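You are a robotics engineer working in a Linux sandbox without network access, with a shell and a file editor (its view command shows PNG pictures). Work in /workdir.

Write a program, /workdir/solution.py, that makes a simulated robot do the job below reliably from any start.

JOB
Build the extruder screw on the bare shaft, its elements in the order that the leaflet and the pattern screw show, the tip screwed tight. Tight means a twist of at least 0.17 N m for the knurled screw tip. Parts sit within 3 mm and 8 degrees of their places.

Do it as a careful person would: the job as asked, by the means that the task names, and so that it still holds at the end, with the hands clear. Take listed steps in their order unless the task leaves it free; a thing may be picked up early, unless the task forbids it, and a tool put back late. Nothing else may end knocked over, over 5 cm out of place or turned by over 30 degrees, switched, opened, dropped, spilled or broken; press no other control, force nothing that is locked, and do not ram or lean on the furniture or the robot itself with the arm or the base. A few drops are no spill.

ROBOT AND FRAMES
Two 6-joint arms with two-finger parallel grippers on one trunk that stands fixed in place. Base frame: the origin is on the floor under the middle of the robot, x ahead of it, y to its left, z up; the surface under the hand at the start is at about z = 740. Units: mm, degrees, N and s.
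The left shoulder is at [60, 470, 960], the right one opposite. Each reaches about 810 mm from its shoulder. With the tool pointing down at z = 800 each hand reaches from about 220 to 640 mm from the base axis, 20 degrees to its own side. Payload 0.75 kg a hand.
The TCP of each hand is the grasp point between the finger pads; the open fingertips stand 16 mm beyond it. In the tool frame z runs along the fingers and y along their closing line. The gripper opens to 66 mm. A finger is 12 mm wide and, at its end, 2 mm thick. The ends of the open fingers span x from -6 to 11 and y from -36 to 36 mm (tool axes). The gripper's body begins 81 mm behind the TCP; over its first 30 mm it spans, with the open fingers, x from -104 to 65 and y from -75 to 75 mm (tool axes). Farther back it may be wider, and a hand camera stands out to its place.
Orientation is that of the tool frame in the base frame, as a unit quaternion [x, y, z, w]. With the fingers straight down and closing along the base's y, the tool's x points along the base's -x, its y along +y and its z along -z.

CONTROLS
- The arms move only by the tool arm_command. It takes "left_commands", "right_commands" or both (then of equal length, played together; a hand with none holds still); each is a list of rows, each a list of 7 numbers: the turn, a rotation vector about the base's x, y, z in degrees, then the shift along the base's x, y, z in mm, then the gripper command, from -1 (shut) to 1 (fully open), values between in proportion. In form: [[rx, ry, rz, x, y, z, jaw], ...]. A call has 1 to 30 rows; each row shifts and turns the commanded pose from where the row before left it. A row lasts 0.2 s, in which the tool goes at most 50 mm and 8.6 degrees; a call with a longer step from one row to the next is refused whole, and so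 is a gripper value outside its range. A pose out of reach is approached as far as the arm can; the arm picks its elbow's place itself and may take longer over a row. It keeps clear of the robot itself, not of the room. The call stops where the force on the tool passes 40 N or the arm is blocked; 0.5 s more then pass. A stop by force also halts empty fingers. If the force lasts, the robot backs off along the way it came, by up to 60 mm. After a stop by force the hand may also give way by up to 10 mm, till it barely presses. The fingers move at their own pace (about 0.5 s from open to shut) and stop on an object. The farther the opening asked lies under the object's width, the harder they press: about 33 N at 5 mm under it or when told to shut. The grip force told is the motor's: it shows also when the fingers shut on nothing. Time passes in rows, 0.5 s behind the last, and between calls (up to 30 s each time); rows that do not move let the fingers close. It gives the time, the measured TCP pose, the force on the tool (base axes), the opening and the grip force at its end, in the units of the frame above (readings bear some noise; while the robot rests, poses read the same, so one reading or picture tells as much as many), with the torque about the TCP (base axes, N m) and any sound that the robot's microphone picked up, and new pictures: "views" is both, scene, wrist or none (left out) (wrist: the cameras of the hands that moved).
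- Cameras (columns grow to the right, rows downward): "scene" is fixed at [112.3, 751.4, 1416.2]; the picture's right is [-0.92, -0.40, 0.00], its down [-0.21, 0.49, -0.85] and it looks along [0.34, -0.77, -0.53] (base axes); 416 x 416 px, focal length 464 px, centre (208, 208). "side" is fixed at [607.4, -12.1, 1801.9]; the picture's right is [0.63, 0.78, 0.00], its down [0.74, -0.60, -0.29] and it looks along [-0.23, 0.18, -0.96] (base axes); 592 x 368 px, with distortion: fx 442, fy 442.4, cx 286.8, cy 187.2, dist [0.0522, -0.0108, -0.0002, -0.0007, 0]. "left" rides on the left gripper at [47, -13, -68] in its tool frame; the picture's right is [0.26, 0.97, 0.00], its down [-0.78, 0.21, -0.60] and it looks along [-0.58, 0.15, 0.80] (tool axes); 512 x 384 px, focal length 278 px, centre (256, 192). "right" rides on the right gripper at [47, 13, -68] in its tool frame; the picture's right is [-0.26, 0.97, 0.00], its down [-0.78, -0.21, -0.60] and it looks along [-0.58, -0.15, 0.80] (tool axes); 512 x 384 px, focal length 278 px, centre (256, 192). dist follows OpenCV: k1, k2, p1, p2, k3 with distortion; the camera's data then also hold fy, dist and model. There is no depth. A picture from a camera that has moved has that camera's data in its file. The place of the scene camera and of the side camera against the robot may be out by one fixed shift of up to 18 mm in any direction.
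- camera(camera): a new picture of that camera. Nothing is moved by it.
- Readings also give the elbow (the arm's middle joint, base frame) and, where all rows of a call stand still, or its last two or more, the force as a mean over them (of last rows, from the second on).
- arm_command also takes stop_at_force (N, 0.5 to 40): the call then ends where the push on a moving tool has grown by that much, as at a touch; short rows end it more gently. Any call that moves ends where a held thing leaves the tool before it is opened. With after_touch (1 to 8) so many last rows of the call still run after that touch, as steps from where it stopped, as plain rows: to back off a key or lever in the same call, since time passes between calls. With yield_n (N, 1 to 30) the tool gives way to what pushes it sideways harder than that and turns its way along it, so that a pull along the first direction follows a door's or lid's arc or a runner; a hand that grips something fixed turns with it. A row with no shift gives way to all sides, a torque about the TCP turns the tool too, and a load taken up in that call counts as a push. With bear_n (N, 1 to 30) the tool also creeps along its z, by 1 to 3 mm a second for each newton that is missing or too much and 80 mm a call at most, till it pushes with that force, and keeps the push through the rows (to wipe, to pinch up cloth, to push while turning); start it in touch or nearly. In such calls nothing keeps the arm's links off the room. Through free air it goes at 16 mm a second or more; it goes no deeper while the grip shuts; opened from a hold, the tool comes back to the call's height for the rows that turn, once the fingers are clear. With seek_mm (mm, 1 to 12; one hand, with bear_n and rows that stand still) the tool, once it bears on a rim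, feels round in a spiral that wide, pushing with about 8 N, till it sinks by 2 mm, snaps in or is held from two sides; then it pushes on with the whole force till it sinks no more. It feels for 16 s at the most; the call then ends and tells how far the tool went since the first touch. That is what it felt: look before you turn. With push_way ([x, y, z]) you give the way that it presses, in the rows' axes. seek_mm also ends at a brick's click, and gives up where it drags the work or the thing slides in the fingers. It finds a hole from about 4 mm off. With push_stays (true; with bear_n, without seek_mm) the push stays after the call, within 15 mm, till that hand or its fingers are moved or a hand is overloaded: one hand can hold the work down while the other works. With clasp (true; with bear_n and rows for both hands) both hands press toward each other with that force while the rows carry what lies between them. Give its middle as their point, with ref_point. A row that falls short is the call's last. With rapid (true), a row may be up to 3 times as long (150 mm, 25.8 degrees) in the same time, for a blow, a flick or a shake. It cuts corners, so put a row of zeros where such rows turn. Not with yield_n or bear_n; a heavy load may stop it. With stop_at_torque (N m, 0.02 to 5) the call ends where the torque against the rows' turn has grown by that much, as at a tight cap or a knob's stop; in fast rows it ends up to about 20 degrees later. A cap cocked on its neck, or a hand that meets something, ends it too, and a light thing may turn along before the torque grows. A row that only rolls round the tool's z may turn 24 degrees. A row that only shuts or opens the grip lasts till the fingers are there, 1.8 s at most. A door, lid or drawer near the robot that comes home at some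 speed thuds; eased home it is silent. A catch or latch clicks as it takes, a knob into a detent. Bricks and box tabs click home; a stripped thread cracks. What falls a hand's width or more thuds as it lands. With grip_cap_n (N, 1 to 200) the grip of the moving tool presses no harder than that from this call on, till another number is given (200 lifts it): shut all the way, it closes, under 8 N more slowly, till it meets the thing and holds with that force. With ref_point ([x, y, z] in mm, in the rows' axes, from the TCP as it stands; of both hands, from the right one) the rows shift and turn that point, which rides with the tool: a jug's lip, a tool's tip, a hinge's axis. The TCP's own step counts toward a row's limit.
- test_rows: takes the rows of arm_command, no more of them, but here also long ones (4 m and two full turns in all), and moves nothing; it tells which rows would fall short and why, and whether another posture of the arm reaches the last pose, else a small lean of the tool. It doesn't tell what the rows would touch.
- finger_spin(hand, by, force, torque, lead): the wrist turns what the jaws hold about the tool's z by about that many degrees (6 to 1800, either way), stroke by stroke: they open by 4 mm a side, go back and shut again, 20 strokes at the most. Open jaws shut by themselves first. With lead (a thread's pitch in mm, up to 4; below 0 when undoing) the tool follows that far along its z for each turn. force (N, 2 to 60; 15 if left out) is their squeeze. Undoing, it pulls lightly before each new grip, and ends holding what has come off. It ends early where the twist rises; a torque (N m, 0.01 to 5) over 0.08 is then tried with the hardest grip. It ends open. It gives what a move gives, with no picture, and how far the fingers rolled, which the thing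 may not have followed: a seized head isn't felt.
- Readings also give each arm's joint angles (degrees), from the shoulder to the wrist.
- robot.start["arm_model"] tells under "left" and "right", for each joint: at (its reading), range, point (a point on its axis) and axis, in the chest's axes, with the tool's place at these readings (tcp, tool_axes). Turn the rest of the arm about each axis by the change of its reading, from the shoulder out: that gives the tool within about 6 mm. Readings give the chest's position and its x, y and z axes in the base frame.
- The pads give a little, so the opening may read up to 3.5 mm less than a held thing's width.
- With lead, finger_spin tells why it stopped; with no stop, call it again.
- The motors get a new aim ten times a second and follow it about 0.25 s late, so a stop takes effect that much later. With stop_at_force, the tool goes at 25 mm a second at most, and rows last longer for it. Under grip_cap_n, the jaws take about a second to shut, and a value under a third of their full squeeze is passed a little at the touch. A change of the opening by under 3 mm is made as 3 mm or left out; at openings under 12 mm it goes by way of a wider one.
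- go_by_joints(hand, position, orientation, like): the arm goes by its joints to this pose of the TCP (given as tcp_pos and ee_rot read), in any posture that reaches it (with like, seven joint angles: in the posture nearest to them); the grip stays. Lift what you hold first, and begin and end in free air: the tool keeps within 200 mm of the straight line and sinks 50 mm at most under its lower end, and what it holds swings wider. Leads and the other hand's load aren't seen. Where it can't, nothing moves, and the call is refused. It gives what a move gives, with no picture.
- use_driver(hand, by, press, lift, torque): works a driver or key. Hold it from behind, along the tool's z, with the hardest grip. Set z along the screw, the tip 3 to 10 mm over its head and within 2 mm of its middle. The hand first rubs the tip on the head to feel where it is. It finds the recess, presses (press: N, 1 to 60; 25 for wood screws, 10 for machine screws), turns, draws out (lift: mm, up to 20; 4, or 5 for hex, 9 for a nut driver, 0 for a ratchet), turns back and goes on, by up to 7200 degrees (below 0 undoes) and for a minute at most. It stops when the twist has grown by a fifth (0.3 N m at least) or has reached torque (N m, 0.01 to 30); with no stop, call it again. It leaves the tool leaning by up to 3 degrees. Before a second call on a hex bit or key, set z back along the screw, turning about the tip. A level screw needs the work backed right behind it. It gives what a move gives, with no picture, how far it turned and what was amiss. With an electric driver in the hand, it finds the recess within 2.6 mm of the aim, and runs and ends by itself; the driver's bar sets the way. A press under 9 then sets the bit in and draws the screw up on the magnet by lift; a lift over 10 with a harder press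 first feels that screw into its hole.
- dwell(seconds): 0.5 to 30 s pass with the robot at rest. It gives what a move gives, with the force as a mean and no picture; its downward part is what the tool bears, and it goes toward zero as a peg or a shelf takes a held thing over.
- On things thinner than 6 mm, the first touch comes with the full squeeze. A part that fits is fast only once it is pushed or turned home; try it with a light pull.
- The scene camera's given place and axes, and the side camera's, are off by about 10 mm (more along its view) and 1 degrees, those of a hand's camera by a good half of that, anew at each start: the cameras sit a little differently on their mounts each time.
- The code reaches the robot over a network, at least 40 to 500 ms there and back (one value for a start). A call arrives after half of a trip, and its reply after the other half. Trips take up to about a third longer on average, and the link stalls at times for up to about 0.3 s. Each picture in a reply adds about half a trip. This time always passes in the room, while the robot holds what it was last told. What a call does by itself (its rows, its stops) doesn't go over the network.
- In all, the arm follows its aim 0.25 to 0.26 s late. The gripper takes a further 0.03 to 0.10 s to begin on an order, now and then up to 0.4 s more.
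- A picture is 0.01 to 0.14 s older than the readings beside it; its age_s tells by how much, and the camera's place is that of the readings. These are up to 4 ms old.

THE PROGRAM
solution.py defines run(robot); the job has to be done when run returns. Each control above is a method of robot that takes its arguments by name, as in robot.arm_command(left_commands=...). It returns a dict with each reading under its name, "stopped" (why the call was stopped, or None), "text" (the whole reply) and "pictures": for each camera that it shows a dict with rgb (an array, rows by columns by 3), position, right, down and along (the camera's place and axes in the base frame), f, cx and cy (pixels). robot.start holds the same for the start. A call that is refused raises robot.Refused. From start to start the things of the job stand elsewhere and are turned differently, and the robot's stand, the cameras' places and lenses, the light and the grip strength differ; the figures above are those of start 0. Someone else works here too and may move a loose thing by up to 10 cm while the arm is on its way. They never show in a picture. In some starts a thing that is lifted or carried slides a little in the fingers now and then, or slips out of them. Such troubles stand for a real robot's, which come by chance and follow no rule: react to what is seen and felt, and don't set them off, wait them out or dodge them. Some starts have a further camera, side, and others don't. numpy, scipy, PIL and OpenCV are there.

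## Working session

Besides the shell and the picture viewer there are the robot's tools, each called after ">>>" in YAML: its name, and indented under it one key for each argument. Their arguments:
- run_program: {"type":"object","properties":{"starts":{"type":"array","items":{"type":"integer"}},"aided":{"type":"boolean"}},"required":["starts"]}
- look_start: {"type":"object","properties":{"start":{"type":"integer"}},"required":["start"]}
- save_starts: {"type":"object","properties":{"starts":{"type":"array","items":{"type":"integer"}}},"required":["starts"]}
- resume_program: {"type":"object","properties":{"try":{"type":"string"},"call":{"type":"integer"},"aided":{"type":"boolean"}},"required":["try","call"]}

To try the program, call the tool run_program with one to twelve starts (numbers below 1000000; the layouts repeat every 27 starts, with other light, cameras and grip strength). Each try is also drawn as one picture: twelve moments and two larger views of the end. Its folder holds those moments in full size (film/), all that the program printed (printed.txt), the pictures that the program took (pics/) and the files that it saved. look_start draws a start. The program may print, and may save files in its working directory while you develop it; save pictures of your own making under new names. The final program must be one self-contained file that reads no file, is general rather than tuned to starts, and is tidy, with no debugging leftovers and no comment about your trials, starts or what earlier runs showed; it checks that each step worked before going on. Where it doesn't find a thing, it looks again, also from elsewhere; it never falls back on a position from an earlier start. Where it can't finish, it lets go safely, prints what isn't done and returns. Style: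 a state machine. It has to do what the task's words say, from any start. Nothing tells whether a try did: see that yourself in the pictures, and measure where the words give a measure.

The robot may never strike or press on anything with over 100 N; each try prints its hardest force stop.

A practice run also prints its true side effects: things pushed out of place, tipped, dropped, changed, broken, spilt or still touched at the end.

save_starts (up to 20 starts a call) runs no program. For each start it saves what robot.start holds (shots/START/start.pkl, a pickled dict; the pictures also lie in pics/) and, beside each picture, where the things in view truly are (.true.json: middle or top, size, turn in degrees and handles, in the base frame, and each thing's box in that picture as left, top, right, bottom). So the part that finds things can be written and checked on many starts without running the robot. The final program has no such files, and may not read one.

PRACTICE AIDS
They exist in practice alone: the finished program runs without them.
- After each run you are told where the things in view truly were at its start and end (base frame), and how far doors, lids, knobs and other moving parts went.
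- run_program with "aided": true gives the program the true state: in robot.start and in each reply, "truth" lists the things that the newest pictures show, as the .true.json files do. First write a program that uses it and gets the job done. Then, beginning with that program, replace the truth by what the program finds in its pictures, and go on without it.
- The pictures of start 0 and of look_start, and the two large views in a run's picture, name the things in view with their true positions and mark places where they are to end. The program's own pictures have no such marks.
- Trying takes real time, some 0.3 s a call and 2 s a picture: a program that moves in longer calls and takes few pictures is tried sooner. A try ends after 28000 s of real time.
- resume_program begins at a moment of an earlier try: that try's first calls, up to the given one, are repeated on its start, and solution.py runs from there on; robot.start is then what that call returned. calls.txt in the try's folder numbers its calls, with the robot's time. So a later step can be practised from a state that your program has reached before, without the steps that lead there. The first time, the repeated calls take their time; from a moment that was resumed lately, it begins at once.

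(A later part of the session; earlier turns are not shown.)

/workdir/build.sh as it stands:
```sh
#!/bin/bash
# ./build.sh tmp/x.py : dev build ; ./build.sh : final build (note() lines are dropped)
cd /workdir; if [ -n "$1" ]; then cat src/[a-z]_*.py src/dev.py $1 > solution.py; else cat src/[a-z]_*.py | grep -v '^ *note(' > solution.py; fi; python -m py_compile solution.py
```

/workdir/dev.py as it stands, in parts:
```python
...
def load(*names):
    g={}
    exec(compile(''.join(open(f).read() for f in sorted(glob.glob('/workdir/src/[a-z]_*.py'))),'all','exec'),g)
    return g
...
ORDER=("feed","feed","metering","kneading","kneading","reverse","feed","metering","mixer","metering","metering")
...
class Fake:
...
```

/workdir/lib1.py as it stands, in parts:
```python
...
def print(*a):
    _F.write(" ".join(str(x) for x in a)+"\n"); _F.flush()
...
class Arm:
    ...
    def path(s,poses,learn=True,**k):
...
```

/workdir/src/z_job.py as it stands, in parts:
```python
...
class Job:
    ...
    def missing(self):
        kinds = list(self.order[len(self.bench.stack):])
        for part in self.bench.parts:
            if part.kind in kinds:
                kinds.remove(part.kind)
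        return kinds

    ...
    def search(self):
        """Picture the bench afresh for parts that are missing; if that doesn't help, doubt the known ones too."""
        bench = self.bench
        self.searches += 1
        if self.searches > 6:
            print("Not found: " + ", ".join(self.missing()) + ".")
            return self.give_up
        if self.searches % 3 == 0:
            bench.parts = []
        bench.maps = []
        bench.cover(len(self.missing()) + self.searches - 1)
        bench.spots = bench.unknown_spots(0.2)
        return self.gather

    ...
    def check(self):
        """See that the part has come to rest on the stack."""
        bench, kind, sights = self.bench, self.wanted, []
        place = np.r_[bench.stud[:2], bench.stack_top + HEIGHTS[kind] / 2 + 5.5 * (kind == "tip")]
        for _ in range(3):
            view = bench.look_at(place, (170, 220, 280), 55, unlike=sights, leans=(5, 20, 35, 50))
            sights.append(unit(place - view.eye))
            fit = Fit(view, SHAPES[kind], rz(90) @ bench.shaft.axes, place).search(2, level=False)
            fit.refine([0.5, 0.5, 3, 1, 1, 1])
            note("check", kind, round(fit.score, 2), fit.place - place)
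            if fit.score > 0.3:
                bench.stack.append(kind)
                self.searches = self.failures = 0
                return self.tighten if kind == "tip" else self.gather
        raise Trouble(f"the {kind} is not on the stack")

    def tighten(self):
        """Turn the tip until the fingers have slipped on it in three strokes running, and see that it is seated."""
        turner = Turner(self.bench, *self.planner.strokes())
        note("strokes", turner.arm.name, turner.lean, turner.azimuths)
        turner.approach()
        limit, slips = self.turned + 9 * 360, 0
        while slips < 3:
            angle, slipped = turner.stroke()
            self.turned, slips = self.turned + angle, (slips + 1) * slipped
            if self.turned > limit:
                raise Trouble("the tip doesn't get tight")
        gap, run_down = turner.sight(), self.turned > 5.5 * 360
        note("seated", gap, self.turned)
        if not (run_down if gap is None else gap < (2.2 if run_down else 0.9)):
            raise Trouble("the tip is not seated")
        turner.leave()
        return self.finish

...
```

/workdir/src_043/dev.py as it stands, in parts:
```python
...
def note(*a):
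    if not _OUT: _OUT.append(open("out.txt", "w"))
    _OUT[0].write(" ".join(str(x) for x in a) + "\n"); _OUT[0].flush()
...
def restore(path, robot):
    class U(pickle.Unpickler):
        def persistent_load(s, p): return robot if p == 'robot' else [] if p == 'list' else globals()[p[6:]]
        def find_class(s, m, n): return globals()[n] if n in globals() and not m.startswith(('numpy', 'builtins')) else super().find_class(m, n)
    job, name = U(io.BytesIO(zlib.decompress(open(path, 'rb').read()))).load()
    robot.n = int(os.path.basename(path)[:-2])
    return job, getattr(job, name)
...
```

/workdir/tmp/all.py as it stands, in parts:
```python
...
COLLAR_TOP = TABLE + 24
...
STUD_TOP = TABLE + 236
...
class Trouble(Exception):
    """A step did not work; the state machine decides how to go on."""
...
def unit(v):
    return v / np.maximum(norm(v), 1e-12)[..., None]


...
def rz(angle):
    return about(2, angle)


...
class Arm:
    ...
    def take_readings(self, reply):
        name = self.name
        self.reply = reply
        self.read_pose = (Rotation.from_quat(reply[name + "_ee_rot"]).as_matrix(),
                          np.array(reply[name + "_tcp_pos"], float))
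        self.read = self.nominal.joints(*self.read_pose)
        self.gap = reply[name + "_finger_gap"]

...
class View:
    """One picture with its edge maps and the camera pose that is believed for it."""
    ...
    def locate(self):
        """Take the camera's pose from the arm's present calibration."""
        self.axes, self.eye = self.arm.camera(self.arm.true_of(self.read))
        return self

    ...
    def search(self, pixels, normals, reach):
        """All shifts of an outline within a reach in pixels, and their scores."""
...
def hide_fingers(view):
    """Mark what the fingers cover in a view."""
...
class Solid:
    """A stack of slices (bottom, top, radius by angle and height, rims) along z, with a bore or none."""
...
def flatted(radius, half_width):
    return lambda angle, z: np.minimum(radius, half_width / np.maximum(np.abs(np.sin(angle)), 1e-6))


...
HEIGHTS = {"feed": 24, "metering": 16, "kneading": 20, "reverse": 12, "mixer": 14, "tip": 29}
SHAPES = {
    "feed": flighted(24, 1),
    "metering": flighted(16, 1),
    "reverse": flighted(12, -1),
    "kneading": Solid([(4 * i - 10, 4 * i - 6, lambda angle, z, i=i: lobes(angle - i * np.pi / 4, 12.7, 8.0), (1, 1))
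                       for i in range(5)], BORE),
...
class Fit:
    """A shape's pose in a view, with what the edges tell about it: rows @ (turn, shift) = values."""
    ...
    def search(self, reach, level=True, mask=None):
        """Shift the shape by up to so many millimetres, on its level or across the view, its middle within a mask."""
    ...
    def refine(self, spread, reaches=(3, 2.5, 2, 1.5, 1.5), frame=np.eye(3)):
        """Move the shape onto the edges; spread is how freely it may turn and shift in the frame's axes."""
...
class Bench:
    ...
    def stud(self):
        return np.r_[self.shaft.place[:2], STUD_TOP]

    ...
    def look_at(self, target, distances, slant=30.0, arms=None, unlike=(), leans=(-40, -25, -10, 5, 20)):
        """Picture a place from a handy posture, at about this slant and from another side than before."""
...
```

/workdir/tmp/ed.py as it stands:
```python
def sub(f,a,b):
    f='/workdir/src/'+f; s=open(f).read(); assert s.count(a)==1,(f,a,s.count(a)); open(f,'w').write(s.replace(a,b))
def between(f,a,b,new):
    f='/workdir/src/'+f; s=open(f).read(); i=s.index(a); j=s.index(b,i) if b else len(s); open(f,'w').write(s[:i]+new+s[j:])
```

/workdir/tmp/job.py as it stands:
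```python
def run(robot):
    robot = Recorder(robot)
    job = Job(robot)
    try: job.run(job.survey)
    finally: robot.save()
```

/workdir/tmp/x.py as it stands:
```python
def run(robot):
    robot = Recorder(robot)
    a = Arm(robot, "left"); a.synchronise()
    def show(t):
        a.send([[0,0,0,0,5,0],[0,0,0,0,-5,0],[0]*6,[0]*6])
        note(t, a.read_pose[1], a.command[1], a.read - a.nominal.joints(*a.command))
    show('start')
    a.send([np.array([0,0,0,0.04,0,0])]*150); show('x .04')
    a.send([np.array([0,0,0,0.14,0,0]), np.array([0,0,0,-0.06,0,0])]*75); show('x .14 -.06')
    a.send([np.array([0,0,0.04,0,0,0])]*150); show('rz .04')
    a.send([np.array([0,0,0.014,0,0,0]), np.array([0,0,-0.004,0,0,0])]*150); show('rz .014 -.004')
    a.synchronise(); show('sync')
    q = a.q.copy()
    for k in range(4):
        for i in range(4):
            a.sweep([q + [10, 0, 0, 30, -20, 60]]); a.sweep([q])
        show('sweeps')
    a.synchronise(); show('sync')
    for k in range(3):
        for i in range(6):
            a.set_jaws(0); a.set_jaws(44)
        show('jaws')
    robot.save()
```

```bash
cd /workdir; cat > tmp/collect.py <<'E'
from dev import *
import glob,sys
out=[]
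for f in sorted(glob.glob('/workdir/runs/04[1257]_*/out.txt')):
    run=f.split('/')[-2]; S=[l.split() for l in open(f) if l.startswith('STATE')]
    st,log=pickle.load(open(f'/workdir/runs/{run}/log.pkl','rb'))
    if int(S[0][2]): continue
    for s,t in zip(S,S[1:]):
        if s[1]!='check': continue
        a,b=int(s[2]),int(t[2]); job=restore(f'/workdir/runs/{run}/states/{a}.z',Fake(st))[0]; arms={x.name:x for x in job.bench.arms}
        for i in range(a,b):
            nm,k,r=log[i]
            if 'left_tcp_pos' in r:
                for x in arms.values(): x.take_readings(r)
            if nm=='camera':
                v=View(r['pictures'][k['camera']],arms[k['camera']]).locate(); hide_fingers(v)
                B=job.bench
                out.append(dict(run=run,n=i+1,pic=v.picture,axes=v.axes,eye=v.eye,open=v.open>0,stack=list(B.stack),xy=B.stud[:2],sax=B.shaft.axes,ok=t[1]!='recover'))
pickle.dump(out,open('/workdir/tmp/checks.pkl','wb')); print(len(out),sum(not o['ok'] for o in out))
E
./py tmp/collect.py; cat > tmp/k.py <<'E'
from dev import *
C=pickle.load(open('/workdir/tmp/checks.pkl','rb'))
def mk(c):
    v=View(c['pic']); v.axes,v.eye=c['axes'],c['eye']; v.open=c['open'].astype(np.float32); return v
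def scores(v,c,stack,kind):
    top=COLLAR_TOP+sum(HEIGHTS[k] for k in stack)
    place=np.r_[c['xy'],top+HEIGHTS[kind]/2+5.5*(kind=='tip')]
    fit=Fit(v,SHAPES[kind],rz(90)@c['sax'],place).search(2,level=False); fit.refine([0.5,0.5,3,1,1,1])
    return fit.score
R={}
for c in C:
    v=mk(c); n=len(c['stack'])
    R.setdefault((n,ORDER[n]),[[],[]])[0].append(scores(v,c,c['stack'],ORDER[n]))
    if n<11: R.setdefault((n+1,ORDER[n+1]),[[],[]])[1].append(scores(v,c,c['stack']+[ORDER[n]],ORDER[n+1]))
for k,(p,a) in R.items(): print(k,np.sort(p)[:4],np.sort(a)[::-1][:4],np.median(a or [0]).round(2))
E
./py tmp/k.py
```

```text
Traceback (most recent call last):
  File "/workdir/tmp/collect.py", line 6, in <module>
    st,log=pickle.load(open(f'/workdir/runs/{run}/log.pkl','rb'))
                       ~~~~^^^^^^^^^^^^^^^^^^^^^^^^^^^^^^^^^^^^^
FileNotFoundError: [Errno 2] No such file or directory: '/workdir/runs/042_start60/log.pkl'
Traceback (most recent call last):
  File "/workdir/tmp/k.py", line 2, in <module>
    C=pickle.load(open('/workdir/tmp/checks.pkl','rb'))
                  ~~~~^^^^^^^^^^^^^^^^^^^^^^^^^^^^^^^^
FileNotFoundError: [Errno 2] No such file or directory: '/workdir/tmp/checks.pkl'
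```

```bash
cd /workdir; sed -i "s#^    run=f.split#    if not os.path.exists(f[:-7]+'log.pkl'): continue\n    run=f.split#" tmp/collect.py; ./py tmp/collect.py; ./py tmp/k.py; df -h /workdir | tail -1
```

```text
275 0
/dev/vda        252G   11G   72G  13% /Traceback (most recent call last):
  File "/workdir/tmp/k.py", line 14, in <module>
    if n<11: R.setdefault((n+1,ORDER[n+1]),[[],[]])[1].append(scores(v,c,c['stack']+[ORDER[n]],ORDER[n+1]))
                               ~~~~~^^^^^
IndexError: tuple index out of range
```

```bash
cd /workdir; cat > tmp/chk.py <<'E'
from dev import *
C=pickle.load(open('/workdir/tmp/checks.pkl','rb'))
ORD=(tuple(ORDER)+('tip',))[:12]
def mk(c):
    v=View(c['pic']); v.axes,v.eye=c['axes'],c['eye']; v.open=c['open'].astype(np.float32); return v
def test(scores,show=4):
    R={}
    for c in C:
        v=mk(c); n=len(c['stack'])
        R.setdefault((n,ORD[n]),[[],[]])[0].append((scores(v,c,c['stack'],ORD[n]),c['run'],c['n']))
        if n<11: R.setdefault((n+1,ORD[n+1]),[[],[]])[1].append((scores(v,c,c['stack']+[ORD[n]],ORD[n+1]),c['run'],c['n']))
    for k,(p,a) in sorted(R.items()): print(k,'there',np.sort([x[0] for x in p])[:show],'absent',np.sort([x[0] for x in a])[::-1][:show],np.median([x[0] for x in a] or [0]).round(2))
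    return R
E
cat > tmp/k.py <<'E'
import sys; sys.path.insert(0,'/workdir/tmp')
from chk import *
def scores(v,c,stack,kind):
    top=COLLAR_TOP+sum(HEIGHTS[k] for k in stack)
    place=np.r_[c['xy'],top+HEIGHTS[kind]/2+5.5*(kind=='tip')]
    fit=Fit(v,SHAPES[kind],rz(90)@c['sax'],place).search(2,level=False); fit.refine([0.5,0.5,3,1,1,1])
    return fit.score
test(scores)
E
./py tmp/k.py
```

```text
(0, 'feed') there [0.38 0.39 0.39 0.44] absent [] 0.0
(1, 'feed') there [0.35 0.41 0.42 0.43] absent [0.17 0.17 0.17 0.16] 0.12
(2, 'metering') there [0.47 0.47 0.48 0.49] absent [0.21 0.19 0.18 0.18] 0.13
(3, 'kneading') there [0.35 0.39 0.4  0.41] absent [0.14 0.14 0.13 0.13] 0.11
(4, 'kneading') there [0.33 0.38 0.41 0.42] absent [0.16 0.15 0.15 0.15] 0.11
(5, 'reverse') there [0.46 0.46 0.47 0.48] absent [0.21 0.21 0.2  0.19] 0.16
(6, 'feed') there [0.45 0.46 0.49 0.49] absent [0.2  0.17 0.17 0.16] 0.15
(7, 'metering') there [0.45 0.45 0.45 0.5 ] absent [0.26 0.25 0.24 0.23] 0.14
(8, 'mixer') there [0.29 0.3  0.32 0.35] absent [0.14 0.13 0.13 0.12] 0.11
(9, 'metering') there [0.33 0.38 0.41 0.44] absent [0.21 0.18 0.15 0.14] 0.12
(10, 'metering') there [0.39 0.41 0.42 0.45] absent [0.26 0.23 0.22 0.21] 0.16
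(11, 'tip') there [0.47 0.49 0.51 0.52] absent [0.25 0.25 0.19 0.19] 0.15
```

```bash
cd /workdir; cat > tmp/k.py <<'E'
import sys; sys.path.insert(0,'/workdir/tmp')
from chk import *
def bare(v,c,stack,kind):
    top=COLLAR_TOP+sum(HEIGHTS[k] for k in stack)
    low,high=top+1-STUD_TOP,min(top+HEIGHTS[kind]-STUD_TOP,0)
    def section(angle, z):
        return np.minimum(flatted(5.45, 4.0)(angle + np.pi / 2, z), np.interp(z, [-16, -13], [5.45, 3]))
    S=Solid([(low,high,section,(0,0))],rise=0.7)
    fit=Fit(v,S,c['sax'],np.r_[c['xy'],STUD_TOP]).search(2,level=False); fit.refine([0.01,0.01,0.01,1,1,1])
    return fit.score
test(lambda *a:-bare(*a))
E
./py tmp/k.py
```

```text
Traceback (most recent call last):
  File "/workdir/tmp/k.py", line 11, in <module>
    test(lambda *a:-bare(*a))
    ~~~~^^^^^^^^^^^^^^^^^^^^^
  File "/workdir/tmp/chk.py", line 10, in test
    R.setdefault((n,ORD[n]),[[],[]])[0].append((scores(v,c,c['stack'],ORD[n]),c['run'],c['n']))
                                                ~~~~~~^^^^^^^^^^^^^^^^^^^^^^^
  File "/workdir/tmp/k.py", line 11, in <lambda>
    test(lambda *a:-bare(*a))
                    ~~~~^^^^
  File "/workdir/tmp/k.py", line 8, in bare
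    S=Solid([(low,high,section,(0,0))],rise=0.7)
  File "/workdir/tmp/all.py", line 682, in __init__
    self.rims, self.tangents = (np.vstack(part) for part in zip(*rims))
    ^^^^^^^^^^^^^^^^^^^^^^^^
ValueError: not enough values to unpack (expected 2, got 0)
```

```bash
cd /workdir; sed -i 's/section,(0,0))\],rise=0.7)/section,(1,0))],rise=0.7); S.rims=S.rims[:1]; S.tangents=S.tangents[:1]/' tmp/k.py; ./py tmp/k.py
```

```text
(0, 'feed') there [-0.24 -0.21 -0.19 -0.19] absent [] 0.0
(1, 'feed') there [-0.28 -0.25 -0.25 -0.25] absent [-0.48 -0.58 -0.66 -0.66] -0.74
(2, 'metering') there [-0.29 -0.26 -0.25 -0.24] absent [-0.46 -0.52 -0.6  -0.6 ] -0.69
(3, 'kneading') there [-0.3  -0.28 -0.27 -0.24] absent [-0.66 -0.69 -0.69 -0.69] -0.73
(4, 'kneading') there [-0.31 -0.25 -0.23 -0.19] absent [-0.57 -0.6  -0.61 -0.62] -0.7
(5, 'reverse') there [-0.39 -0.32 -0.31 -0.3 ] absent [-0.36 -0.45 -0.53 -0.57] -0.67
(6, 'feed') there [-0.29 -0.28 -0.26 -0.22] absent [-0.46 -0.47 -0.53 -0.57] -0.63
(7, 'metering') there [-0.38 -0.28 -0.28 -0.27] absent [-0.46 -0.52 -0.53 -0.57] -0.77
(8, 'mixer') there [-0.44 -0.43 -0.43 -0.43] absent [-0.45 -0.51 -0.51 -0.53] -0.69
(9, 'metering') there [-0.36 -0.36 -0.34 -0.32] absent [-0.29 -0.42 -0.52 -0.56] -0.66
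(10, 'metering') there [-0.37 -0.36 -0.35 -0.31] absent [-0.39 -0.4  -0.42 -0.53] -0.59
(11, 'tip') there [-0.75 -0.73 -0.71 -0.69] absent [-0.35 -0.36 -0.38 -0.38] -0.5
```

```bash
cd /workdir; grep -h "^inspect\|^bore\|^order" runs/047_start119/out.txt | cut -c1-130; echo; for k in sight grip; do for p in feed metering kneading reverse mixer tip; do echo -n "$k $p: "; grep -h "^$k $p" runs/04[1257]_*/out.txt | awk -v k=$k '{print (k=="grip")?$4:$3}' | sort -n | awk '{v[NR]=$1} END{print NR, v[1],v[2],v[3],v[4],v[5],v[6],v[7],v[8],"med",v[int(NR/2)]}'; done; done; grep -h "^grip mixer\|^sight mixer" runs/047_start119/out.txt; grep -B8 TROUBLE runs/047_start119/out.txt | cut -c1-150
```

```text
order ('feed', 'feed', 'metering', 'kneading', 'kneading', 'reverse', 'feed', 'metering', 'mixer', 'metering', 'metering') 93 40
order ('feed', 'feed', 'metering', 'kneading', 'kneading', 'reverse', 'feed', 'metering', 'mixer', 'metering', 'metering') 94 57
inspect [416. 276. 750.] kneading 0 0.6 0.2 [413.79 276.54 751.01]
inspect [440. 194. 750.] feed 0 0.73 0.34 [433.57 188.44 752.93]
inspect [542. 148. 750.] tip 90 0.58 0.19 [540.4  131.89 752.44]
inspect [542. 124. 750.] tip 90 0.56 0.24 [540.83 132.18 752.14]
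inspect [460.  44. 750.] reverse 0 0.7 0.36 [457.26  43.51 745.98]
inspect [486. -78. 750.] metering 0 0.45 0.15 [484.19 -83.35 748.46]
inspect [ 396. -170.  750.] mixer 0 0.4 0.13 [ 395.55 -172.69  746.03]
inspect [ 395.55 -172.69  746.03] mixer 0 0.39 0.13 [ 395.55 -172.69  746.03]
bore [0.4  0.3  0.51 0.4 ]
bore [0.53 0.52 0.71 0.56]
bore [0.85 0.83 1.15 0.9 ]
inspect [ 328. -246.  750.] feed 0 0.55 0.23 [ 325.64 -247.65  752.78]
inspect [ 244. -244.  750.] kneading 0 0.43 0.13 [ 241.44 -244.95  749.31]
inspect [238. -84. 750.] metering 0 0.44 0.13 [233.69 -88.09 747.41]
inspect [ 336. -100.  750.] feed 0 0.49 0.17 [ 331.41 -103.1   752.06]
inspect [196.  30. 750.] metering 0 0.4 0.02 [191.05  28.   749.23]
inspect [191.05  28.   749.23] metering 0 0.3 0.02 [191.05  28.   749.23]
inspect [191.05  28.   749.23] metering 0 0.27 0.02 [191.05  28.   749.23]
inspect [340. 152. 750.] metering 0 0.54 0.21 [337.72 149.88 747.06]
inspect [194.  30. 750.] tip 90 0.21 0.02 [172.23  28.97 751.93]
inspect [172.23  28.97 751.93] feed 0 0.19 0.01 [171.15  30.24 752.42]
inspect [190. -70. 750.] metering 0 0.42 0.01 [188.18 -70.14 748.64]
inspect [188.18 -70.14 748.64] metering 0 0.42 0.06 [188.18 -70.14 748.64]
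inspect [188.18 -70.14 748.64] metering 0 0.34 0.05 [188.27 -69.25 748.07]
inspect [188.27 -69.25 748.07] metering 0 0.31 0.04 [188.27 -69.25 748.07]
inspect [279.59 -91.89 750.  ] tip 90 0.1 0.0 [231.61 -76.61 753.05]
inspect [338. -84. 750.] metering 0 0.61 0.28 [338.59 -81.71 747.03]
inspect [310. 100. 750.] tip 90 0.39 0.15 [307.21 100.43 752.52]
inspect [307.21 100.43 752.52] tip 90 0.47 0.21 [306.65 100.97 752.82]

sight feed: 154 0.02 0.03 0.4 0.41 0.43 0.44 0.44 0.45 med 0.57
sight metering: 203 0.05 0.06 0.1 0.4 0.45 0.49 0.5 0.5 med 0.63
sight kneading: 98 0.06 0.43 0.44 0.44 0.44 0.46 0.47 0.47 med 0.56
sight reverse: 48 0.57 0.57 0.58 0.58 0.58 0.59 0.59 0.6 med 0.66
sight mixer: 48 0.39 0.4 0.44 0.45 0.46 0.46 0.47 0.47 med 0.52
sight tip: 157 0.19 0.2 0.32 0.36 0.37 0.38 0.38 0.39 med 0.52
grip feed: 142 0.42 0.43 0.47 0.47 0.49 0.49 0.49 0.5 med 0.68
grip metering: 185 0.43 0.51 0.52 0.54 0.55 0.56 0.56 0.56 med 0.72
grip kneading: 92 0.46 0.48 0.5 0.51 0.51 0.51 0.51 0.51 med 0.61
grip reverse: 46 0.56 0.59 0.6 0.61 0.62 0.63 0.63 0.65 med 0.7
grip mixer: 46 0.43 0.43 0.43 0.44 0.44 0.45 0.46 0.46 med 0.57
grip tip: 70 0.21 0.35 0.37 0.4 0.41 0.42 0.43 0.43 med 0.58
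sight mixer 0.39 1.0 [-0.31  1.39 -1.22] [ 0.04 -0.09 -0.3 ]
sight mixer 0.4 1.0 [-0.17  0.32 -0.41] [ 0.02 -0.    0.78]
grip mixer 0.19 0.43 0.83 [ 0.73  0.01 -0.75] [ 0.   -0.26 20.15]
grip mixer 0.43 0.43 0.81 [ 0.11  0.   -0.08] [ 0.   -0.04  0.53]
STATE plan 278 89
move right metering [232.16 -88.37 748.  ] [-0.21  0.37 -0.91] False 1.8 None
STATE pick 278 89
sight metering 0.64 1.0 [-1.67  0.83 -1.59] [-0.09 -0.02  0.82]
sight metering 0.55 1.0 [-1.75  0.64 -0.81] [-0.08 -0.27 -0.02]
at grasp [ 0.51 -0.28 -0.35] [-0.45  0.19 -0.27] [2.2, 0.8, 3.5]
lifted 24.0
STATE thread 292 89
TROUBLE right arm: stopped in row 4 (right hand): the held thing left the tool; the commanded pose is now the measured one
```

```bash
cd /workdir/tmp && python - <<'E'
from ed import *
f='z_job.py'
between(f,'''        bench, kind, sights = self.bench, self.wanted, []''','''    def tighten(self):''','''        bench, kind, sights, scores = self.bench, self.wanted, [], []
        place = np.r_[bench.stud[:2], bench.stack_top + HEIGHTS[kind] / 2 + 5.5 * (kind == "tip")]
        for count in range(1, 5):
            view = bench.look_at(place, (170, 220, 280), 55, unlike=sights, leans=(5, 20, 35, 50))
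            sights.append(unit(place - view.eye))
            fit = Fit(view, SHAPES[kind], rz(90) @ bench.shaft.axes, place).search(2, level=False)
            scores.append(fit.refine([0.5, 0.5, 3, 1, 1, 1]).score)
            note("check", kind, round(fit.score, 2), fit.place - place)
            if fit.score > 0.3 or (count > 2 and np.mean(scores) > 0.22 - 0.01 * self.searches):
                bench.stack.append(kind)
                self.searches = self.failures = 0
                return self.tighten if kind == "tip" else self.gather
        raise Trouble(f"the {kind} is not on the stack")

''')
sub(f,'''        if self.searches > 6:
''','''        if self.searches == 4 and self.wanted in self.missing():
            return self.check
        if self.searches > 7:
''')
sub(f,'''"""Picture the bench afresh for parts that are missing; if that doesn't help, doubt the known ones too."""''',
'''"""Picture the bench afresh for missing parts; if that doesn't help, doubt the known ones and the stack too."""''')
E
cd /workdir; cat src/i_parts.py src/h_station.py
```

```text
# ---------------------------------------------------------------- finding the loose parts

CELL = 2.0
BENCH_GRID = np.moveaxis(np.mgrid[150:850:CELL, -800:800:CELL, TABLE + 10:TABLE + 11], 0, -1)[:, :, 0]


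def disc_mean(image, outer, inner=0.0):
    reach = int(outer / CELL)
    radius = np.hypot(*np.mgrid[-reach:reach + 1, -reach:reach + 1]) * CELL
    kernel = ((radius <= outer) & (radius >= inner)).astype(np.float32)
    return cv2.filter2D(image.astype(np.float32), -1, kernel / kernel.sum(), borderType=cv2.BORDER_CONSTANT)


def well_seen(view, points, mask):
    """Which points a view shows from near enough and steeply enough."""
    away = points - view.eye
    return (view.sample(mask, view.project(points)) > 0.99) & (norm(away) < 640) & (-away[..., 2] > 0.5 * norm(away))


def bench_maps(view, mask):
    """Maps of the bench from one view: where it is seen, where it is plain, and where a small thing stands."""
    pixels = view.project(BENCH_GRID)
    valid = well_seen(view, BENCH_GRID, mask)
    products = np.stack([(a * b).mean(-1) for a, b in ((view.slope_x, view.slope_x), (view.slope_y, view.slope_y),
                                                       (view.slope_x, view.slope_y))], -1)
    power = products[..., :1] + products[..., 1:2]
    products /= power + 16 * max(np.median(power[view.open > 0]), 1.6e-5)
    products = view.sample(cv2.GaussianBlur(products, (0, 0), 1.5), pixels) * valid[..., None]
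    tint = view.sample(view.shade, pixels) - np.log(bench_white(view) + 18)
    plain = valid & (products[..., :2].sum(-1) < 0.35) & (tint.mean(-1) > -0.55) & (np.ptp(tint, axis=-1) < 0.12)

    def crossed(mean):
        return mean[..., 0] + mean[..., 1] - np.hypot(mean[..., 0] - mean[..., 1], 2 * mean[..., 2])

    around = np.maximum(disc_mean(valid, 34, 24), 0.01)
    spot = crossed(disc_mean(products, 16)) - crossed(disc_mean(products, 34, 24)) / around
    calm = np.clip(disc_mean(plain, 34, 24) / around / 0.3, 0, 1)
    return (disc_mean(valid, 16) > 0.85) & (around > 0.35), plain, spot * calm


def find_spots(maps):
    """Places where the views agree on a small thing, the clearest first."""
    seen = sum(valid.astype(np.float32) for valid, _ in maps)
    spot = cv2.GaussianBlur(sum(valid * spot for valid, spot in maps) / np.maximum(seen, 1), (0, 0), 1.5)
    peaks = (spot == cv2.dilate(spot, np.ones((15, 15), np.uint8))) & (spot > 0.14)
    return sorted(zip(BENCH_GRID[peaks], spot[peaks]), key=lambda found: -found[1])


def lies(axes):
    return abs(axes[2, 2]) < 0.5


def pitch_of(axes):
    """The angle from upright in which a part rests: it stands, lies level or, being the tip, lies on its cone."""
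    return (112 if axes[2, 2] < -0.19 else 90) if lies(axes) else 0


def yaw_of(axes):
    """Which way a standing part's bore is long, or which way a lying part's axis points."""
    return heading(axes[:, 2 if lies(axes) else 0])


def resting_place(kind, axes, place):
    return np.r_[place[:2], TABLE + {0: HEIGHTS[kind] / 2, 90: 12.3, 112: 11.0}[pitch_of(axes)]]


def resting_axes(kind, pitch):
    period = {"tip": 1, "mixer": 45}.get(kind, 180)
    if not pitch:
        return [rz(yaw) for yaw in range(0, period, 9)]
    return [rz(yaw) @ ry(pitch) @ rz(roll) for yaw in range(0, 360 if kind == "tip" else 180, 12)
            for roll in range(0, period, period // 6 + 8)]


def fit_part(view, kind, attitudes, place, reach):
    """The best fit of a part that rests on the bench near a place, in about one of these attitudes."""
    fits = sorted((Fit(view, SHAPES[kind], axes, resting_place(kind, axes, place)).search(reach, mask=view.vacant)
                   for axes in attitudes), key=lambda fit: -fit.score)
    return max((fit.refine([8 if lies(fit.axes) else 0.5, 0.5, 5, 2, 2, 1.5], frame=rz(yaw_of(fit.axes)))
                for fit in fits[:4]), key=lambda fit: fit.score * (fit.seen > 0.6))


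def kinds_of_colour(colour):
    """Brass and copper stand out from the grey kinds; the colour is relative to the bench's."""
    red, green, blue = np.asarray(colour) + 0.01
    if red < 1.6 * blue:
        return "feed", "metering", "mixer", "tip"
    return ("reverse",) if red > 1.62 * green else ("kneading",)


def likeness(kind, fit):
    """How well a fitted shape's edges and the colour inside them go with a kind in its usual posture."""
    view = fit.view
    inside = np.vstack([skin.reshape(-1, 3) for skin, _ in fit.shape.skins])[::7] * 0.7 @ fit.axes.T + fit.place
    colour = np.median(view.sample(view.rgb, view.project(inside)), axis=0) / bench_white(view)
    seldom = pitch_of(fit.axes) != (90 if kind == "tip" else 0)
    possible = fit.seen > 0.6 and view.sample(view.vacant, view.project(fit.place)) > 0
    return fit.score * possible - 0.15 * (kind not in kinds_of_colour(colour)) - 0.06 * seldom


def guesses(view, place):
    """The best fit near a place for each kind, standing and lying; a first round finds the part's middle."""
    for reach in (24, 12):
        found = [(kind, fit_part(view, kind, resting_axes(kind, pitch), place, reach))
                 for kind in SHAPES for pitch in ((0, 90, 112) if kind == "tip" else (0, 90) if reach == 12 else (0,))]
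        found.sort(key=lambda guess: -likeness(*guess))
        place = np.median([fit.place for _, fit in found[:3]], axis=0)
    return found


def judge(found, views):
    """The guess that goes best with all views, its likeness, and its lead over other kinds and postures."""
    rated = [(np.mean([likeness(kind, fit if view is fit.view else fit_part(view, kind, [fit.axes], fit.place, 5))
                       for view in views]), kind, fit) for kind, fit in found]
    value, kind, fit = max(rated, key=lambda guess: guess[0])
    rivals = [rival for rival, name, other in rated if (name, pitch_of(other.axes)) != (kind, pitch_of(fit.axes))]
    return kind, fit, value, value - max(rivals)


def bore_scores(view, axes, place):
    """The mixer's teeth repeat every 45 degrees: how well its bore's edges go with each of the four turns."""
    scores = []
    for yaw in (0, 45, 90, 135):
        points, pixels, normals = Fit(view, SHAPES["mixer"], axes @ rz(yaw), place).outline()
        near = norm(((points - place) @ axes)[:, :2]) < 7.2
        offset, weight = view.match(pixels[near], normals[near], 1.5)
        scores.append((weight * np.exp(-offset ** 2)).sum() / max(near.sum(), 1))
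    return np.array(scores)


# ---------------------------------------------------------------- finding the fixtures and the leaflet

def bench_white(view):
    """The colour of the bare bench in a view."""
    pixels = view.rgb[view.open > 0][::7].astype(float)
    grey = pixels.mean(1)
    return np.median(pixels[(grey >= np.percentile(grey, 60)) & (grey <= np.percentile(grey, 90))], axis=0) + 1


def blue_patches(view):
    """The middle of each blue patch, or group of patches, that is about as large as a fixture's plate."""
    colour = cv2.GaussianBlur(view.rgb.astype(np.float32), (0, 0), 1.0) / bench_white(view)
    red, blue = colour[..., 0], colour[..., 2]
    mask = ((blue - red) > 0.2 * blue + 0.045) & (view.open > 0)
    patches = []
    for joined in (19, 5):
        count, regions = cv2.connectedComponents(cv2.dilate(mask.astype(np.uint8), np.ones((joined, joined), np.uint8)))
        for region in range(1, count):
            pixels = np.argwhere((regions == region) & mask)[:, ::-1]
            if len(pixels) > 100:
                centre, sides, _ = cv2.minAreaRect(view.on_level(pixels, TABLE + 8)[:, :2].astype(np.float32))
                new = all(norm(centre - other[:2]) > 10 for other in patches)
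                if new and 40 < min(sides) and 60 < max(sides) < 170 and norm(centre - view.eye[:2]) < 800:
                    patches.append(np.r_[centre, TABLE + 10])
    return patches


def fit_plate(view, centre):
    fits = sorted((Fit(view, PLATE, rz(yaw), centre).search(18) for yaw in range(-180, 180, 6)), key=lambda f: -f.score)
    return max((fit.refine([2.5, 2.5, 5, 8, 8, 10]) for fit in fits[:6]), key=lambda f: f.score)


def fit_leaflet(view, centre, yaw):
    """Take a blue patch for the leaflet's view from above, and fit the sheet round it."""
    panel = SHEET_PANEL.mean(0)
    middle = view.on_level(view.project(centre), TABLE + panel[2])
    fits = sorted((Fit(view, SHEET, rz(yaw + more), middle - rz(yaw + more) @ panel).search(25)
                   for more in np.arange(-21, 21.1, 1.5)), key=lambda f: -f.score)
    return max((fit.refine([0.7, 0.7, 3, 8, 8, 3]) for fit in fits[:3]), key=lambda f: f.score)


def hide_hull(image, view, points):
    """Clear what a convex body covers in a view."""
    ahead = (points - view.eye) @ view.axes[:, 2] > 15
    if ahead.sum() > 2:
        pixels = np.clip(view.project(points[ahead]), -4000, 4000).astype(np.int32)
        cv2.fillConvexPoly(image, cv2.convexHull(pixels), 0)


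def post_points(xy, bottom, top, radius):
    rim = apply(rz(np.arange(0, 360, 30)), [radius, 0, 0])
    return np.concatenate([rim + [xy[0], xy[1], z] for z in np.linspace(bottom, top, 8)])
```

```bash
cd /workdir; ./build.sh; python tmp/lint.py; cp solution.py final_048.py; ./build.sh tmp/job.py
```

```text
unread attrs set()
undefined set()
2157 lines
```

>>> run_program:
  starts: [200,201,202,203,204,205,206,207,208]
  aided: true

```text
start 200: the program ran to its end; ended at 2158 s after 1055 calls; force stops 0; side effects: none; picture: runs/048_start200/film.png
truly, at the start (base frame, mm): feed element middle [439.0, 187.0, 752.0], turned 67.0 degrees; feed element middle [336.0, -102.0, 752.0], turned -11.0 degrees; metering element middle [238.0, -87.0, 748.0], turned -137.0 degrees; kneading block middle [419.0, 275.0, 750.0], turned 124.0 degrees; kneading block middle [246.0, -244.0, 750.0], turned 117.0 degrees; reverse element middle [462.0, 42.0, 746.0], turned -166.0 degrees; feed element middle [331.0, -246.0, 752.0], turned 143.0 degrees; metering element middle [196.0, 29.0, 748.0], turned -130.0 degrees; toothed mixer middle [399.0, -172.0, 747.0], turned 111.0 degrees; metering element middle [342.0, 149.0, 748.0], turned 30.0 degrees; metering element middle [487.0, -81.0, 748.0], turned -145.0 degrees; knurled screw tip middle [546.0, 131.0, 752.0], turned -91.0 degrees
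truly, at the end (base frame, mm): feed element middle [390.0, 0.0, 800.0], turned 92.0 degrees; feed element middle [390.0, 0.0, 776.0], turned -90.0 degrees; metering element middle [390.0, 0.0, 912.0], turned 90.0 degrees; kneading block middle [390.0, 0.0, 838.0], turned -90.0 degrees; kneading block middle [390.0, 0.0, 858.0], turned 90.0 degrees; reverse element middle [390.0, 0.0, 874.0], turned -90.0 degrees; feed element middle [390.0, 0.0, 892.0], turned 90.0 degrees; metering element middle [390.0, 0.0, 958.0], turned 90.0 degrees; toothed mixer middle [390.0, 0.0, 927.0], turned 90.0 degrees; metering element middle [390.0, 0.0, 820.0], turned 90.0 degrees; metering element middle [390.0, 0.0, 942.0], turned -90.0 degrees; knurled screw tip middle [390.0, 0.0, 980.0], turned -86.0 degrees
pick: the feed is no longer where it was
pick: right arm: stopped in row 7 (right hand): the held thing left the tool; the commanded pose is now the measured one
thread: right arm: stopped in row 4 (right hand): the held thing left the tool; the commanded pose is now the measured one
The screw is built and its tip is tight.

start 201: the program ran to its end; ended at 1956 s after 966 calls; force stops 0; side effects: none; picture: runs/048_start201/film.png
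truly, at the start (base frame, mm): feed element middle [344.0, -209.0, 752.0], turned 1.0 degrees; feed element middle [456.0, 69.0, 752.0], turned 17.0 degrees; metering element middle [378.0, 120.0, 748.0], turned -6.0 degrees; kneading block middle [307.0, -129.0, 750.0], turned 171.0 degrees; kneading block middle [264.0, 114.0, 750.0], turned -155.0 degrees; reverse element middle [417.0, 252.0, 746.0], turned 36.0 degrees; feed element middle [414.0, -60.0, 752.0], turned -73.0 degrees; metering element middle [335.0, 169.0, 748.0], turned 17.0 degrees; toothed mixer middle [345.0, 72.0, 747.0], turned 104.0 degrees; metering element middle [268.0, 176.0, 748.0], turned -37.0 degrees; metering element middle [275.0, 39.0, 748.0], turned -93.0 degrees; knurled screw tip middle [225.0, -43.0, 752.0], turned -158.0 degrees
truly, at the end (base frame, mm): feed element middle [340.0, 0.0, 800.0], turned -90.0 degrees; feed element middle [340.0, 0.0, 776.0], turned 90.0 degrees; metering element middle [340.0, 0.0, 942.0], turned -90.0 degrees; kneading block middle [340.0, 0.0, 858.0], turned -88.0 degrees; kneading block middle [340.0, 0.0, 838.0], turned -87.0 degrees; reverse element middle [340.0, 0.0, 874.0], turned -90.0 degrees; feed element middle [340.0, 0.0, 892.0], turned -90.0 degrees; metering element middle [340.0, 0.0, 820.0], turned 90.0 degrees; toothed mixer middle [340.0, 0.0, 927.0], turned 90.0 degrees; metering element middle [340.0, 0.0, 912.0], turned 90.0 degrees; metering element middle [340.0, 0.0, 958.0], turned -89.0 degrees; knurled screw tip middle [340.0, 0.0, 980.0], turned 64.0 degrees
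The screw is built and its tip is tight.

start 202: the program ran to its end; ended at 1959 s after 980 calls; force stops 0; side effects: none; picture: runs/048_start202/film.png
truly, at the start (base frame, mm): feed element middle [548.0, -66.0, 752.0], turned -4.0 degrees; feed element middle [258.0, -75.0, 752.0], turned -70.0 degrees; metering element middle [311.0, -116.0, 748.0], turned -177.0 degrees; kneading block middle [379.0, 355.0, 750.0], turned -155.0 degrees; kneading block middle [350.0, 154.0, 750.0], turned -13.0 degrees; reverse element middle [618.0, 196.0, 746.0], turned -52.0 degrees; feed element middle [459.0, -203.0, 752.0], turned 85.0 degrees; metering element middle [427.0, 209.0, 748.0], turned 159.0 degrees; toothed mixer middle [468.0, -49.0, 747.0], turned -142.0 degrees; metering element middle [290.0, 280.0, 748.0], turned 10.0 degrees; metering element middle [304.0, -21.0, 748.0], turned 64.0 degrees; knurled screw tip middle [561.0, 166.0, 752.0], turned -98.0 degrees
truly, at the end (base frame, mm): feed element middle [440.0, 100.0, 892.0], turned -90.0 degrees; feed element middle [440.0, 100.0, 776.0], turned -90.0 degrees; metering element middle [440.0, 100.0, 958.0], turned -90.0 degrees; kneading block middle [440.0, 100.0, 838.0], turned -90.0 degrees; kneading block middle [440.0, 100.0, 858.0], turned -91.0 degrees; reverse element middle [440.0, 100.0, 874.0], turned -90.0 degrees; feed element middle [440.0, 100.0, 800.0], turned 90.0 degrees; metering element middle [440.0, 100.0, 820.0], turned -91.0 degrees; toothed mixer middle [440.0, 100.0, 927.0], turned -90.0 degrees; metering element middle [440.0, 100.0, 912.0], turned -90.0 degrees; metering element middle [440.0, 100.0, 942.0], turned 89.0 degrees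; knurled screw tip middle [440.0, 100.0, 980.0], turned -29.0 degrees
The screw is built and its tip is tight.

start 203: the program ran to its end; ended at 1811 s after 961 calls; force stops 0; side effects: none; picture: runs/048_start203/film.png
truly, at the start (base frame, mm): feed element middle [400.0, 85.0, 752.0], turned -130.0 degrees; feed element middle [443.0, -368.0, 752.0], turned -97.0 degrees; metering element middle [280.0, 102.0, 748.0], turned 144.0 degrees; kneading block middle [370.0, -278.0, 750.0], turned 68.0 degrees; kneading block middle [541.0, -40.0, 750.0], turned 108.0 degrees; reverse element middle [363.0, 216.0, 746.0], turned -128.0 degrees; feed element middle [487.0, 35.0, 752.0], turned 66.0 degrees; metering element middle [550.0, 82.0, 748.0], turned -49.0 degrees; toothed mixer middle [376.0, -192.0, 747.0], turned -97.0 degrees; metering element middle [350.0, 145.0, 748.0], turned -75.0 degrees; metering element middle [479.0, -193.0, 748.0], turned 18.0 degrees; knurled screw tip middle [336.0, -118.0, 752.0], turned 0.0 degrees
truly, at the end (base frame, mm): feed element middle [440.0, -50.0, 800.0], turned -91.0 degrees; feed element middle [440.0, -50.0, 776.0], turned 89.0 degrees; metering element middle [440.0, -50.0, 912.0], turned 92.0 degrees; kneading block middle [440.0, -50.0, 838.0], turned -89.0 degrees; kneading block middle [440.0, -50.0, 858.0], turned 91.0 degrees; reverse element middle [440.0, -50.0, 874.0], turned -89.0 degrees; feed element middle [440.0, -50.0, 892.0], turned 90.0 degrees; metering element middle [440.0, -50.0, 958.0], turned -91.0 degrees; toothed mixer middle [440.0, -50.0, 927.0], turned 92.0 degrees; metering element middle [440.0, -50.0, 942.0], turned -90.0 degrees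; metering element middle [440.0, -50.0, 820.0], turned 90.0 degrees; knurled screw tip middle [440.0, -50.0, 980.0], turned 113.0 degrees
The screw is built and its tip is tight.

start 204: the program ran to its end; ended at 2320 s after 1024 calls; force stops 0; side effects: none; picture: runs/048_start204/film.png
truly, at the start (base frame, mm): feed element middle [386.0, 201.0, 752.0], turned -152.0 degrees; feed element middle [556.0, -287.0, 752.0], turned -106.0 degrees; metering element middle [561.0, 165.0, 748.0], turned 125.0 degrees; kneading block middle [390.0, 119.0, 750.0], turned -153.0 degrees; kneading block middle [350.0, -368.0, 750.0], turned 32.0 degrees; reverse element middle [319.0, 51.0, 746.0], turned -24.0 degrees; feed element middle [320.0, -200.0, 752.0], turned -35.0 degrees; metering element middle [522.0, 10.0, 748.0], turned 85.0 degrees; toothed mixer middle [248.0, 55.0, 747.0], turned 176.0 degrees; metering element middle [321.0, -16.0, 748.0], turned 148.0 degrees; metering element middle [435.0, -113.0, 748.0], turned 11.0 degrees; knurled screw tip middle [553.0, -102.0, 752.0], turned -109.0 degrees
truly, at the end (base frame, mm): feed element middle [440.0, 0.0, 776.0], turned -91.0 degrees; feed element middle [440.0, 0.0, 892.0], turned -91.0 degrees; metering element middle [440.0, 0.0, 942.0], turned 89.0 degrees; kneading block middle [440.0, 0.0, 838.0], turned -90.0 degrees; kneading block middle [440.0, 0.0, 858.0], turned -90.0 degrees; reverse element middle [440.0, 0.0, 874.0], turned -91.0 degrees; feed element middle [440.0, 0.0, 800.0], turned -91.0 degrees; metering element middle [440.0, 0.0, 958.0], turned 89.0 degrees; toothed mixer middle [440.0, 0.0, 927.0], turned 89.0 degrees; metering element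 middle [440.0, 0.0, 820.0], turned 90.0 degrees; metering element middle [440.0, 0.0, 912.0], turned 90.0 degrees; knurled screw tip middle [440.0, 0.0, 980.0], turned 144.0 degrees
pick: the kneading is no longer where it was
The screw is built and its tip is tight.

start 205: the program ran to its end; ended at 1812 s after 915 calls; force stops 0; side effects: none; picture: runs/048_start205/film.png
truly, at the start (base frame, mm): feed element middle [293.0, 232.0, 752.0], turned -30.0 degrees; feed element middle [259.0, -237.0, 752.0], turned 52.0 degrees; metering element middle [261.0, -55.0, 748.0], turned -13.0 degrees; kneading block middle [482.0, 121.0, 750.0], turned -150.0 degrees; kneading block middle [303.0, 46.0, 750.0], turned -41.0 degrees; reverse element middle [353.0, 77.0, 746.0], turned 87.0 degrees; feed element middle [397.0, -104.0, 752.0], turned -138.0 degrees; metering element middle [435.0, 254.0, 748.0], turned 161.0 degrees; toothed mixer middle [497.0, 66.0, 747.0], turned -15.0 degrees; metering element middle [273.0, 286.0, 748.0], turned 98.0 degrees; metering element middle [517.0, 201.0, 748.0], turned -148.0 degrees; knurled screw tip middle [311.0, -192.0, 752.0], turned 39.0 degrees
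truly, at the end (base frame, mm): feed element middle [390.0, 0.0, 892.0], turned -90.0 degrees; feed element middle [390.0, 0.0, 800.0], turned -90.0 degrees; metering element middle [390.0, 0.0, 820.0], turned -90.0 degrees; kneading block middle [390.0, 0.0, 858.0], turned -90.0 degrees; kneading block middle [390.0, 0.0, 838.0], turned -90.0 degrees; reverse element middle [390.0, 0.0, 874.0], turned 90.0 degrees; feed element middle [390.0, 0.0, 776.0], turned -90.0 degrees; metering element middle [390.0, 0.0, 912.0], turned 92.0 degrees; toothed mixer middle [390.0, 0.0, 927.0], turned -89.0 degrees; metering element middle [390.0, 0.0, 958.0], turned -90.0 degrees; metering element middle [390.0, 0.0, 942.0], turned -90.0 degrees; knurled screw tip middle [390.0, 0.0, 980.0], turned 59.0 degrees
The screw is built and its tip is tight.

start 206: the program ran to its end; ended at 1756 s after 922 calls; force stops 0; side effects: none; picture: runs/048_start206/film.png
truly, at the start (base frame, mm): feed element middle [432.0, 204.0, 752.0], turned -99.0 degrees; feed element middle [383.0, -166.0, 752.0], turned 56.0 degrees; metering element middle [224.0, 36.0, 748.0], turned 99.0 degrees; kneading block middle [449.0, 7.0, 750.0], turned -144.0 degrees; kneading block middle [436.0, -266.0, 750.0], turned 109.0 degrees; reverse element middle [235.0, -47.0, 746.0], turned 11.0 degrees; feed element middle [320.0, -57.0, 752.0], turned 55.0 degrees; metering element middle [499.0, 245.0, 748.0], turned -143.0 degrees; toothed mixer middle [444.0, 79.0, 747.0], turned 13.0 degrees; metering element middle [472.0, -218.0, 748.0], turned -101.0 degrees; metering element middle [285.0, 2.0, 748.0], turned -80.0 degrees; knurled screw tip middle [297.0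, -262.0, 752.0], turned -18.0 degrees
truly, at the end (base frame, mm): feed element middle [390.0, -50.0, 892.0], turned -90.0 degrees; feed element middle [390.0, -50.0, 776.0], turned -91.0 degrees; metering element middle [390.0, -50.0, 942.0], turned -91.0 degrees; kneading block middle [390.0, -50.0, 858.0], turned -90.0 degrees; kneading block middle [390.0, -50.0, 838.0], turned -90.0 degrees; reverse element middle [390.0, -50.0, 874.0], turned -90.0 degrees; feed element middle [390.0, -50.0, 800.0], turned 89.0 degrees; metering element middle [390.0, -50.0, 958.0], turned 89.0 degrees; toothed mixer middle [390.0, -50.0, 927.0], turned 90.0 degrees; metering element middle [390.0, -50.0, 912.0], turned -90.0 degrees; metering element middle [390.0, -50.0, 820.0], turned -90.0 degrees; knurled screw tip middle [390.0, -50.0, 980.0], turned 145.0 degrees
pick: the metering is no longer where it was
The screw is built and its tip is tight.

start 207: the program ran to its end; ended at 1771 s after 1018 calls; force stops 0; side effects: none; picture: runs/048_start207/film.png
truly, at the start (base frame, mm): feed element middle [526.0, 224.0, 752.0], turned -26.0 degrees; feed element middle [567.0, 161.0, 752.0], turned 63.0 degrees; metering element middle [461.0, -39.0, 748.0], turned 81.0 degrees; kneading block middle [455.0, 330.0, 750.0], turned -146.0 degrees; kneading block middle [401.0, 67.0, 750.0], turned 44.0 degrees; reverse element middle [370.0, 271.0, 746.0], turned 144.0 degrees; feed element middle [447.0, -167.0, 752.0], turned 166.0 degrees; metering element middle [413.0, 124.0, 748.0], turned -96.0 degrees; toothed mixer middle [453.0, 263.0, 747.0], turned -158.0 degrees; metering element middle [307.0, 169.0, 748.0], turned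 -104.0 degrees; metering element middle [529.0, 306.0, 748.0], turned -43.0 degrees; knurled screw tip middle [335.0, -106.0, 752.0], turned -73.0 degrees
truly, at the end (base frame, mm): feed element middle [490.0, 50.0, 800.0], turned -90.0 degrees; feed element middle [490.0, 50.0, 776.0], turned 90.0 degrees; metering element middle [490.0, 50.0, 958.0], turned 90.0 degrees; kneading block middle [490.0, 50.0, 838.0], turned -91.0 degrees; kneading block middle [490.0, 50.0, 858.0], turned 89.0 degrees; reverse element middle [490.0, 50.0, 874.0], turned -90.0 degrees; feed element middle [490.0, 50.0, 892.0], turned 90.0 degrees; metering element middle [490.0, 50.0, 942.0], turned -91.0 degrees; toothed mixer middle [490.0, 50.0, 927.0], turned -89.0 degrees; metering element middle [490.0, 50.0, 912.0], turned -90.0 degrees; metering element middle [490.0, 50.0, 820.0], turned -91.0 degrees; knurled screw tip middle [490.0, 50.0, 980.0], turned 99.0 degrees
pick: left arm: stopped in row 8 (left hand): the held thing left the tool; the commanded pose is now the measured one
thread: left arm: stopped in row 7 (left hand): the held thing left the tool; the commanded pose is now the measured one
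pick: the metering is no longer where it was
The screw is built and its tip is tight.

start 208: the program ran to its end; ended at 1810 s after 931 calls; force stops 0; side effects: none; picture: runs/048_start208/film.png
truly, at the start (base frame, mm): feed element middle [323.0, 126.0, 752.0], turned 87.0 degrees; feed element middle [522.0, -128.0, 752.0], turned 16.0 degrees; metering element middle [590.0, -105.0, 748.0], turned -63.0 degrees; kneading block middle [287.0, 238.0, 750.0], turned 42.0 degrees; kneading block middle [608.0, -254.0, 750.0], turned 67.0 degrees; reverse element middle [506.0, 164.0, 746.0], turned 73.0 degrees; feed element middle [462.0, -125.0, 752.0], turned 164.0 degrees; metering element middle [561.0, 119.0, 748.0], turned 137.0 degrees; toothed mixer middle [425.0, -336.0, 747.0], turned -78.0 degrees; metering element middle [445.0, 136.0, 748.0], turned -70.0 degrees; metering element middle [600.0, -24.0, 748.0], turned -99.0 degrees; knurled screw tip middle [393.0, -245.0, 752.0], turned 4.0 degrees
truly, at the end (base frame, mm): feed element middle [490.0, 0.0, 892.0], turned 90.0 degrees; feed element middle [490.0, 0.0, 800.0], turned 90.0 degrees; metering element middle [490.0, 0.0, 820.0], turned -90.0 degrees; kneading block middle [490.0, 0.0, 858.0], turned 90.0 degrees; kneading block middle [490.0, 0.0, 838.0], turned 90.0 degrees; reverse element middle [490.0, 0.0, 874.0], turned 90.0 degrees; feed element middle [490.0, 0.0, 776.0], turned -90.0 degrees; metering element middle [490.0, 0.0, 912.0], turned 90.0 degrees; toothed mixer middle [490.0, 0.0, 927.0], turned -89.0 degrees; metering element middle [490.0, 0.0, 942.0], turned -90.0 degrees; metering element middle [490.0, 0.0, 958.0], turned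 -90.0 degrees; knurled screw tip middle [490.0, 0.0, 980.0], turned 133.0 degrees
pick: right arm: stopped in row 6 (right hand): the held thing left the tool; the commanded pose is now the measured one
The screw is built and its tip is tight.
```

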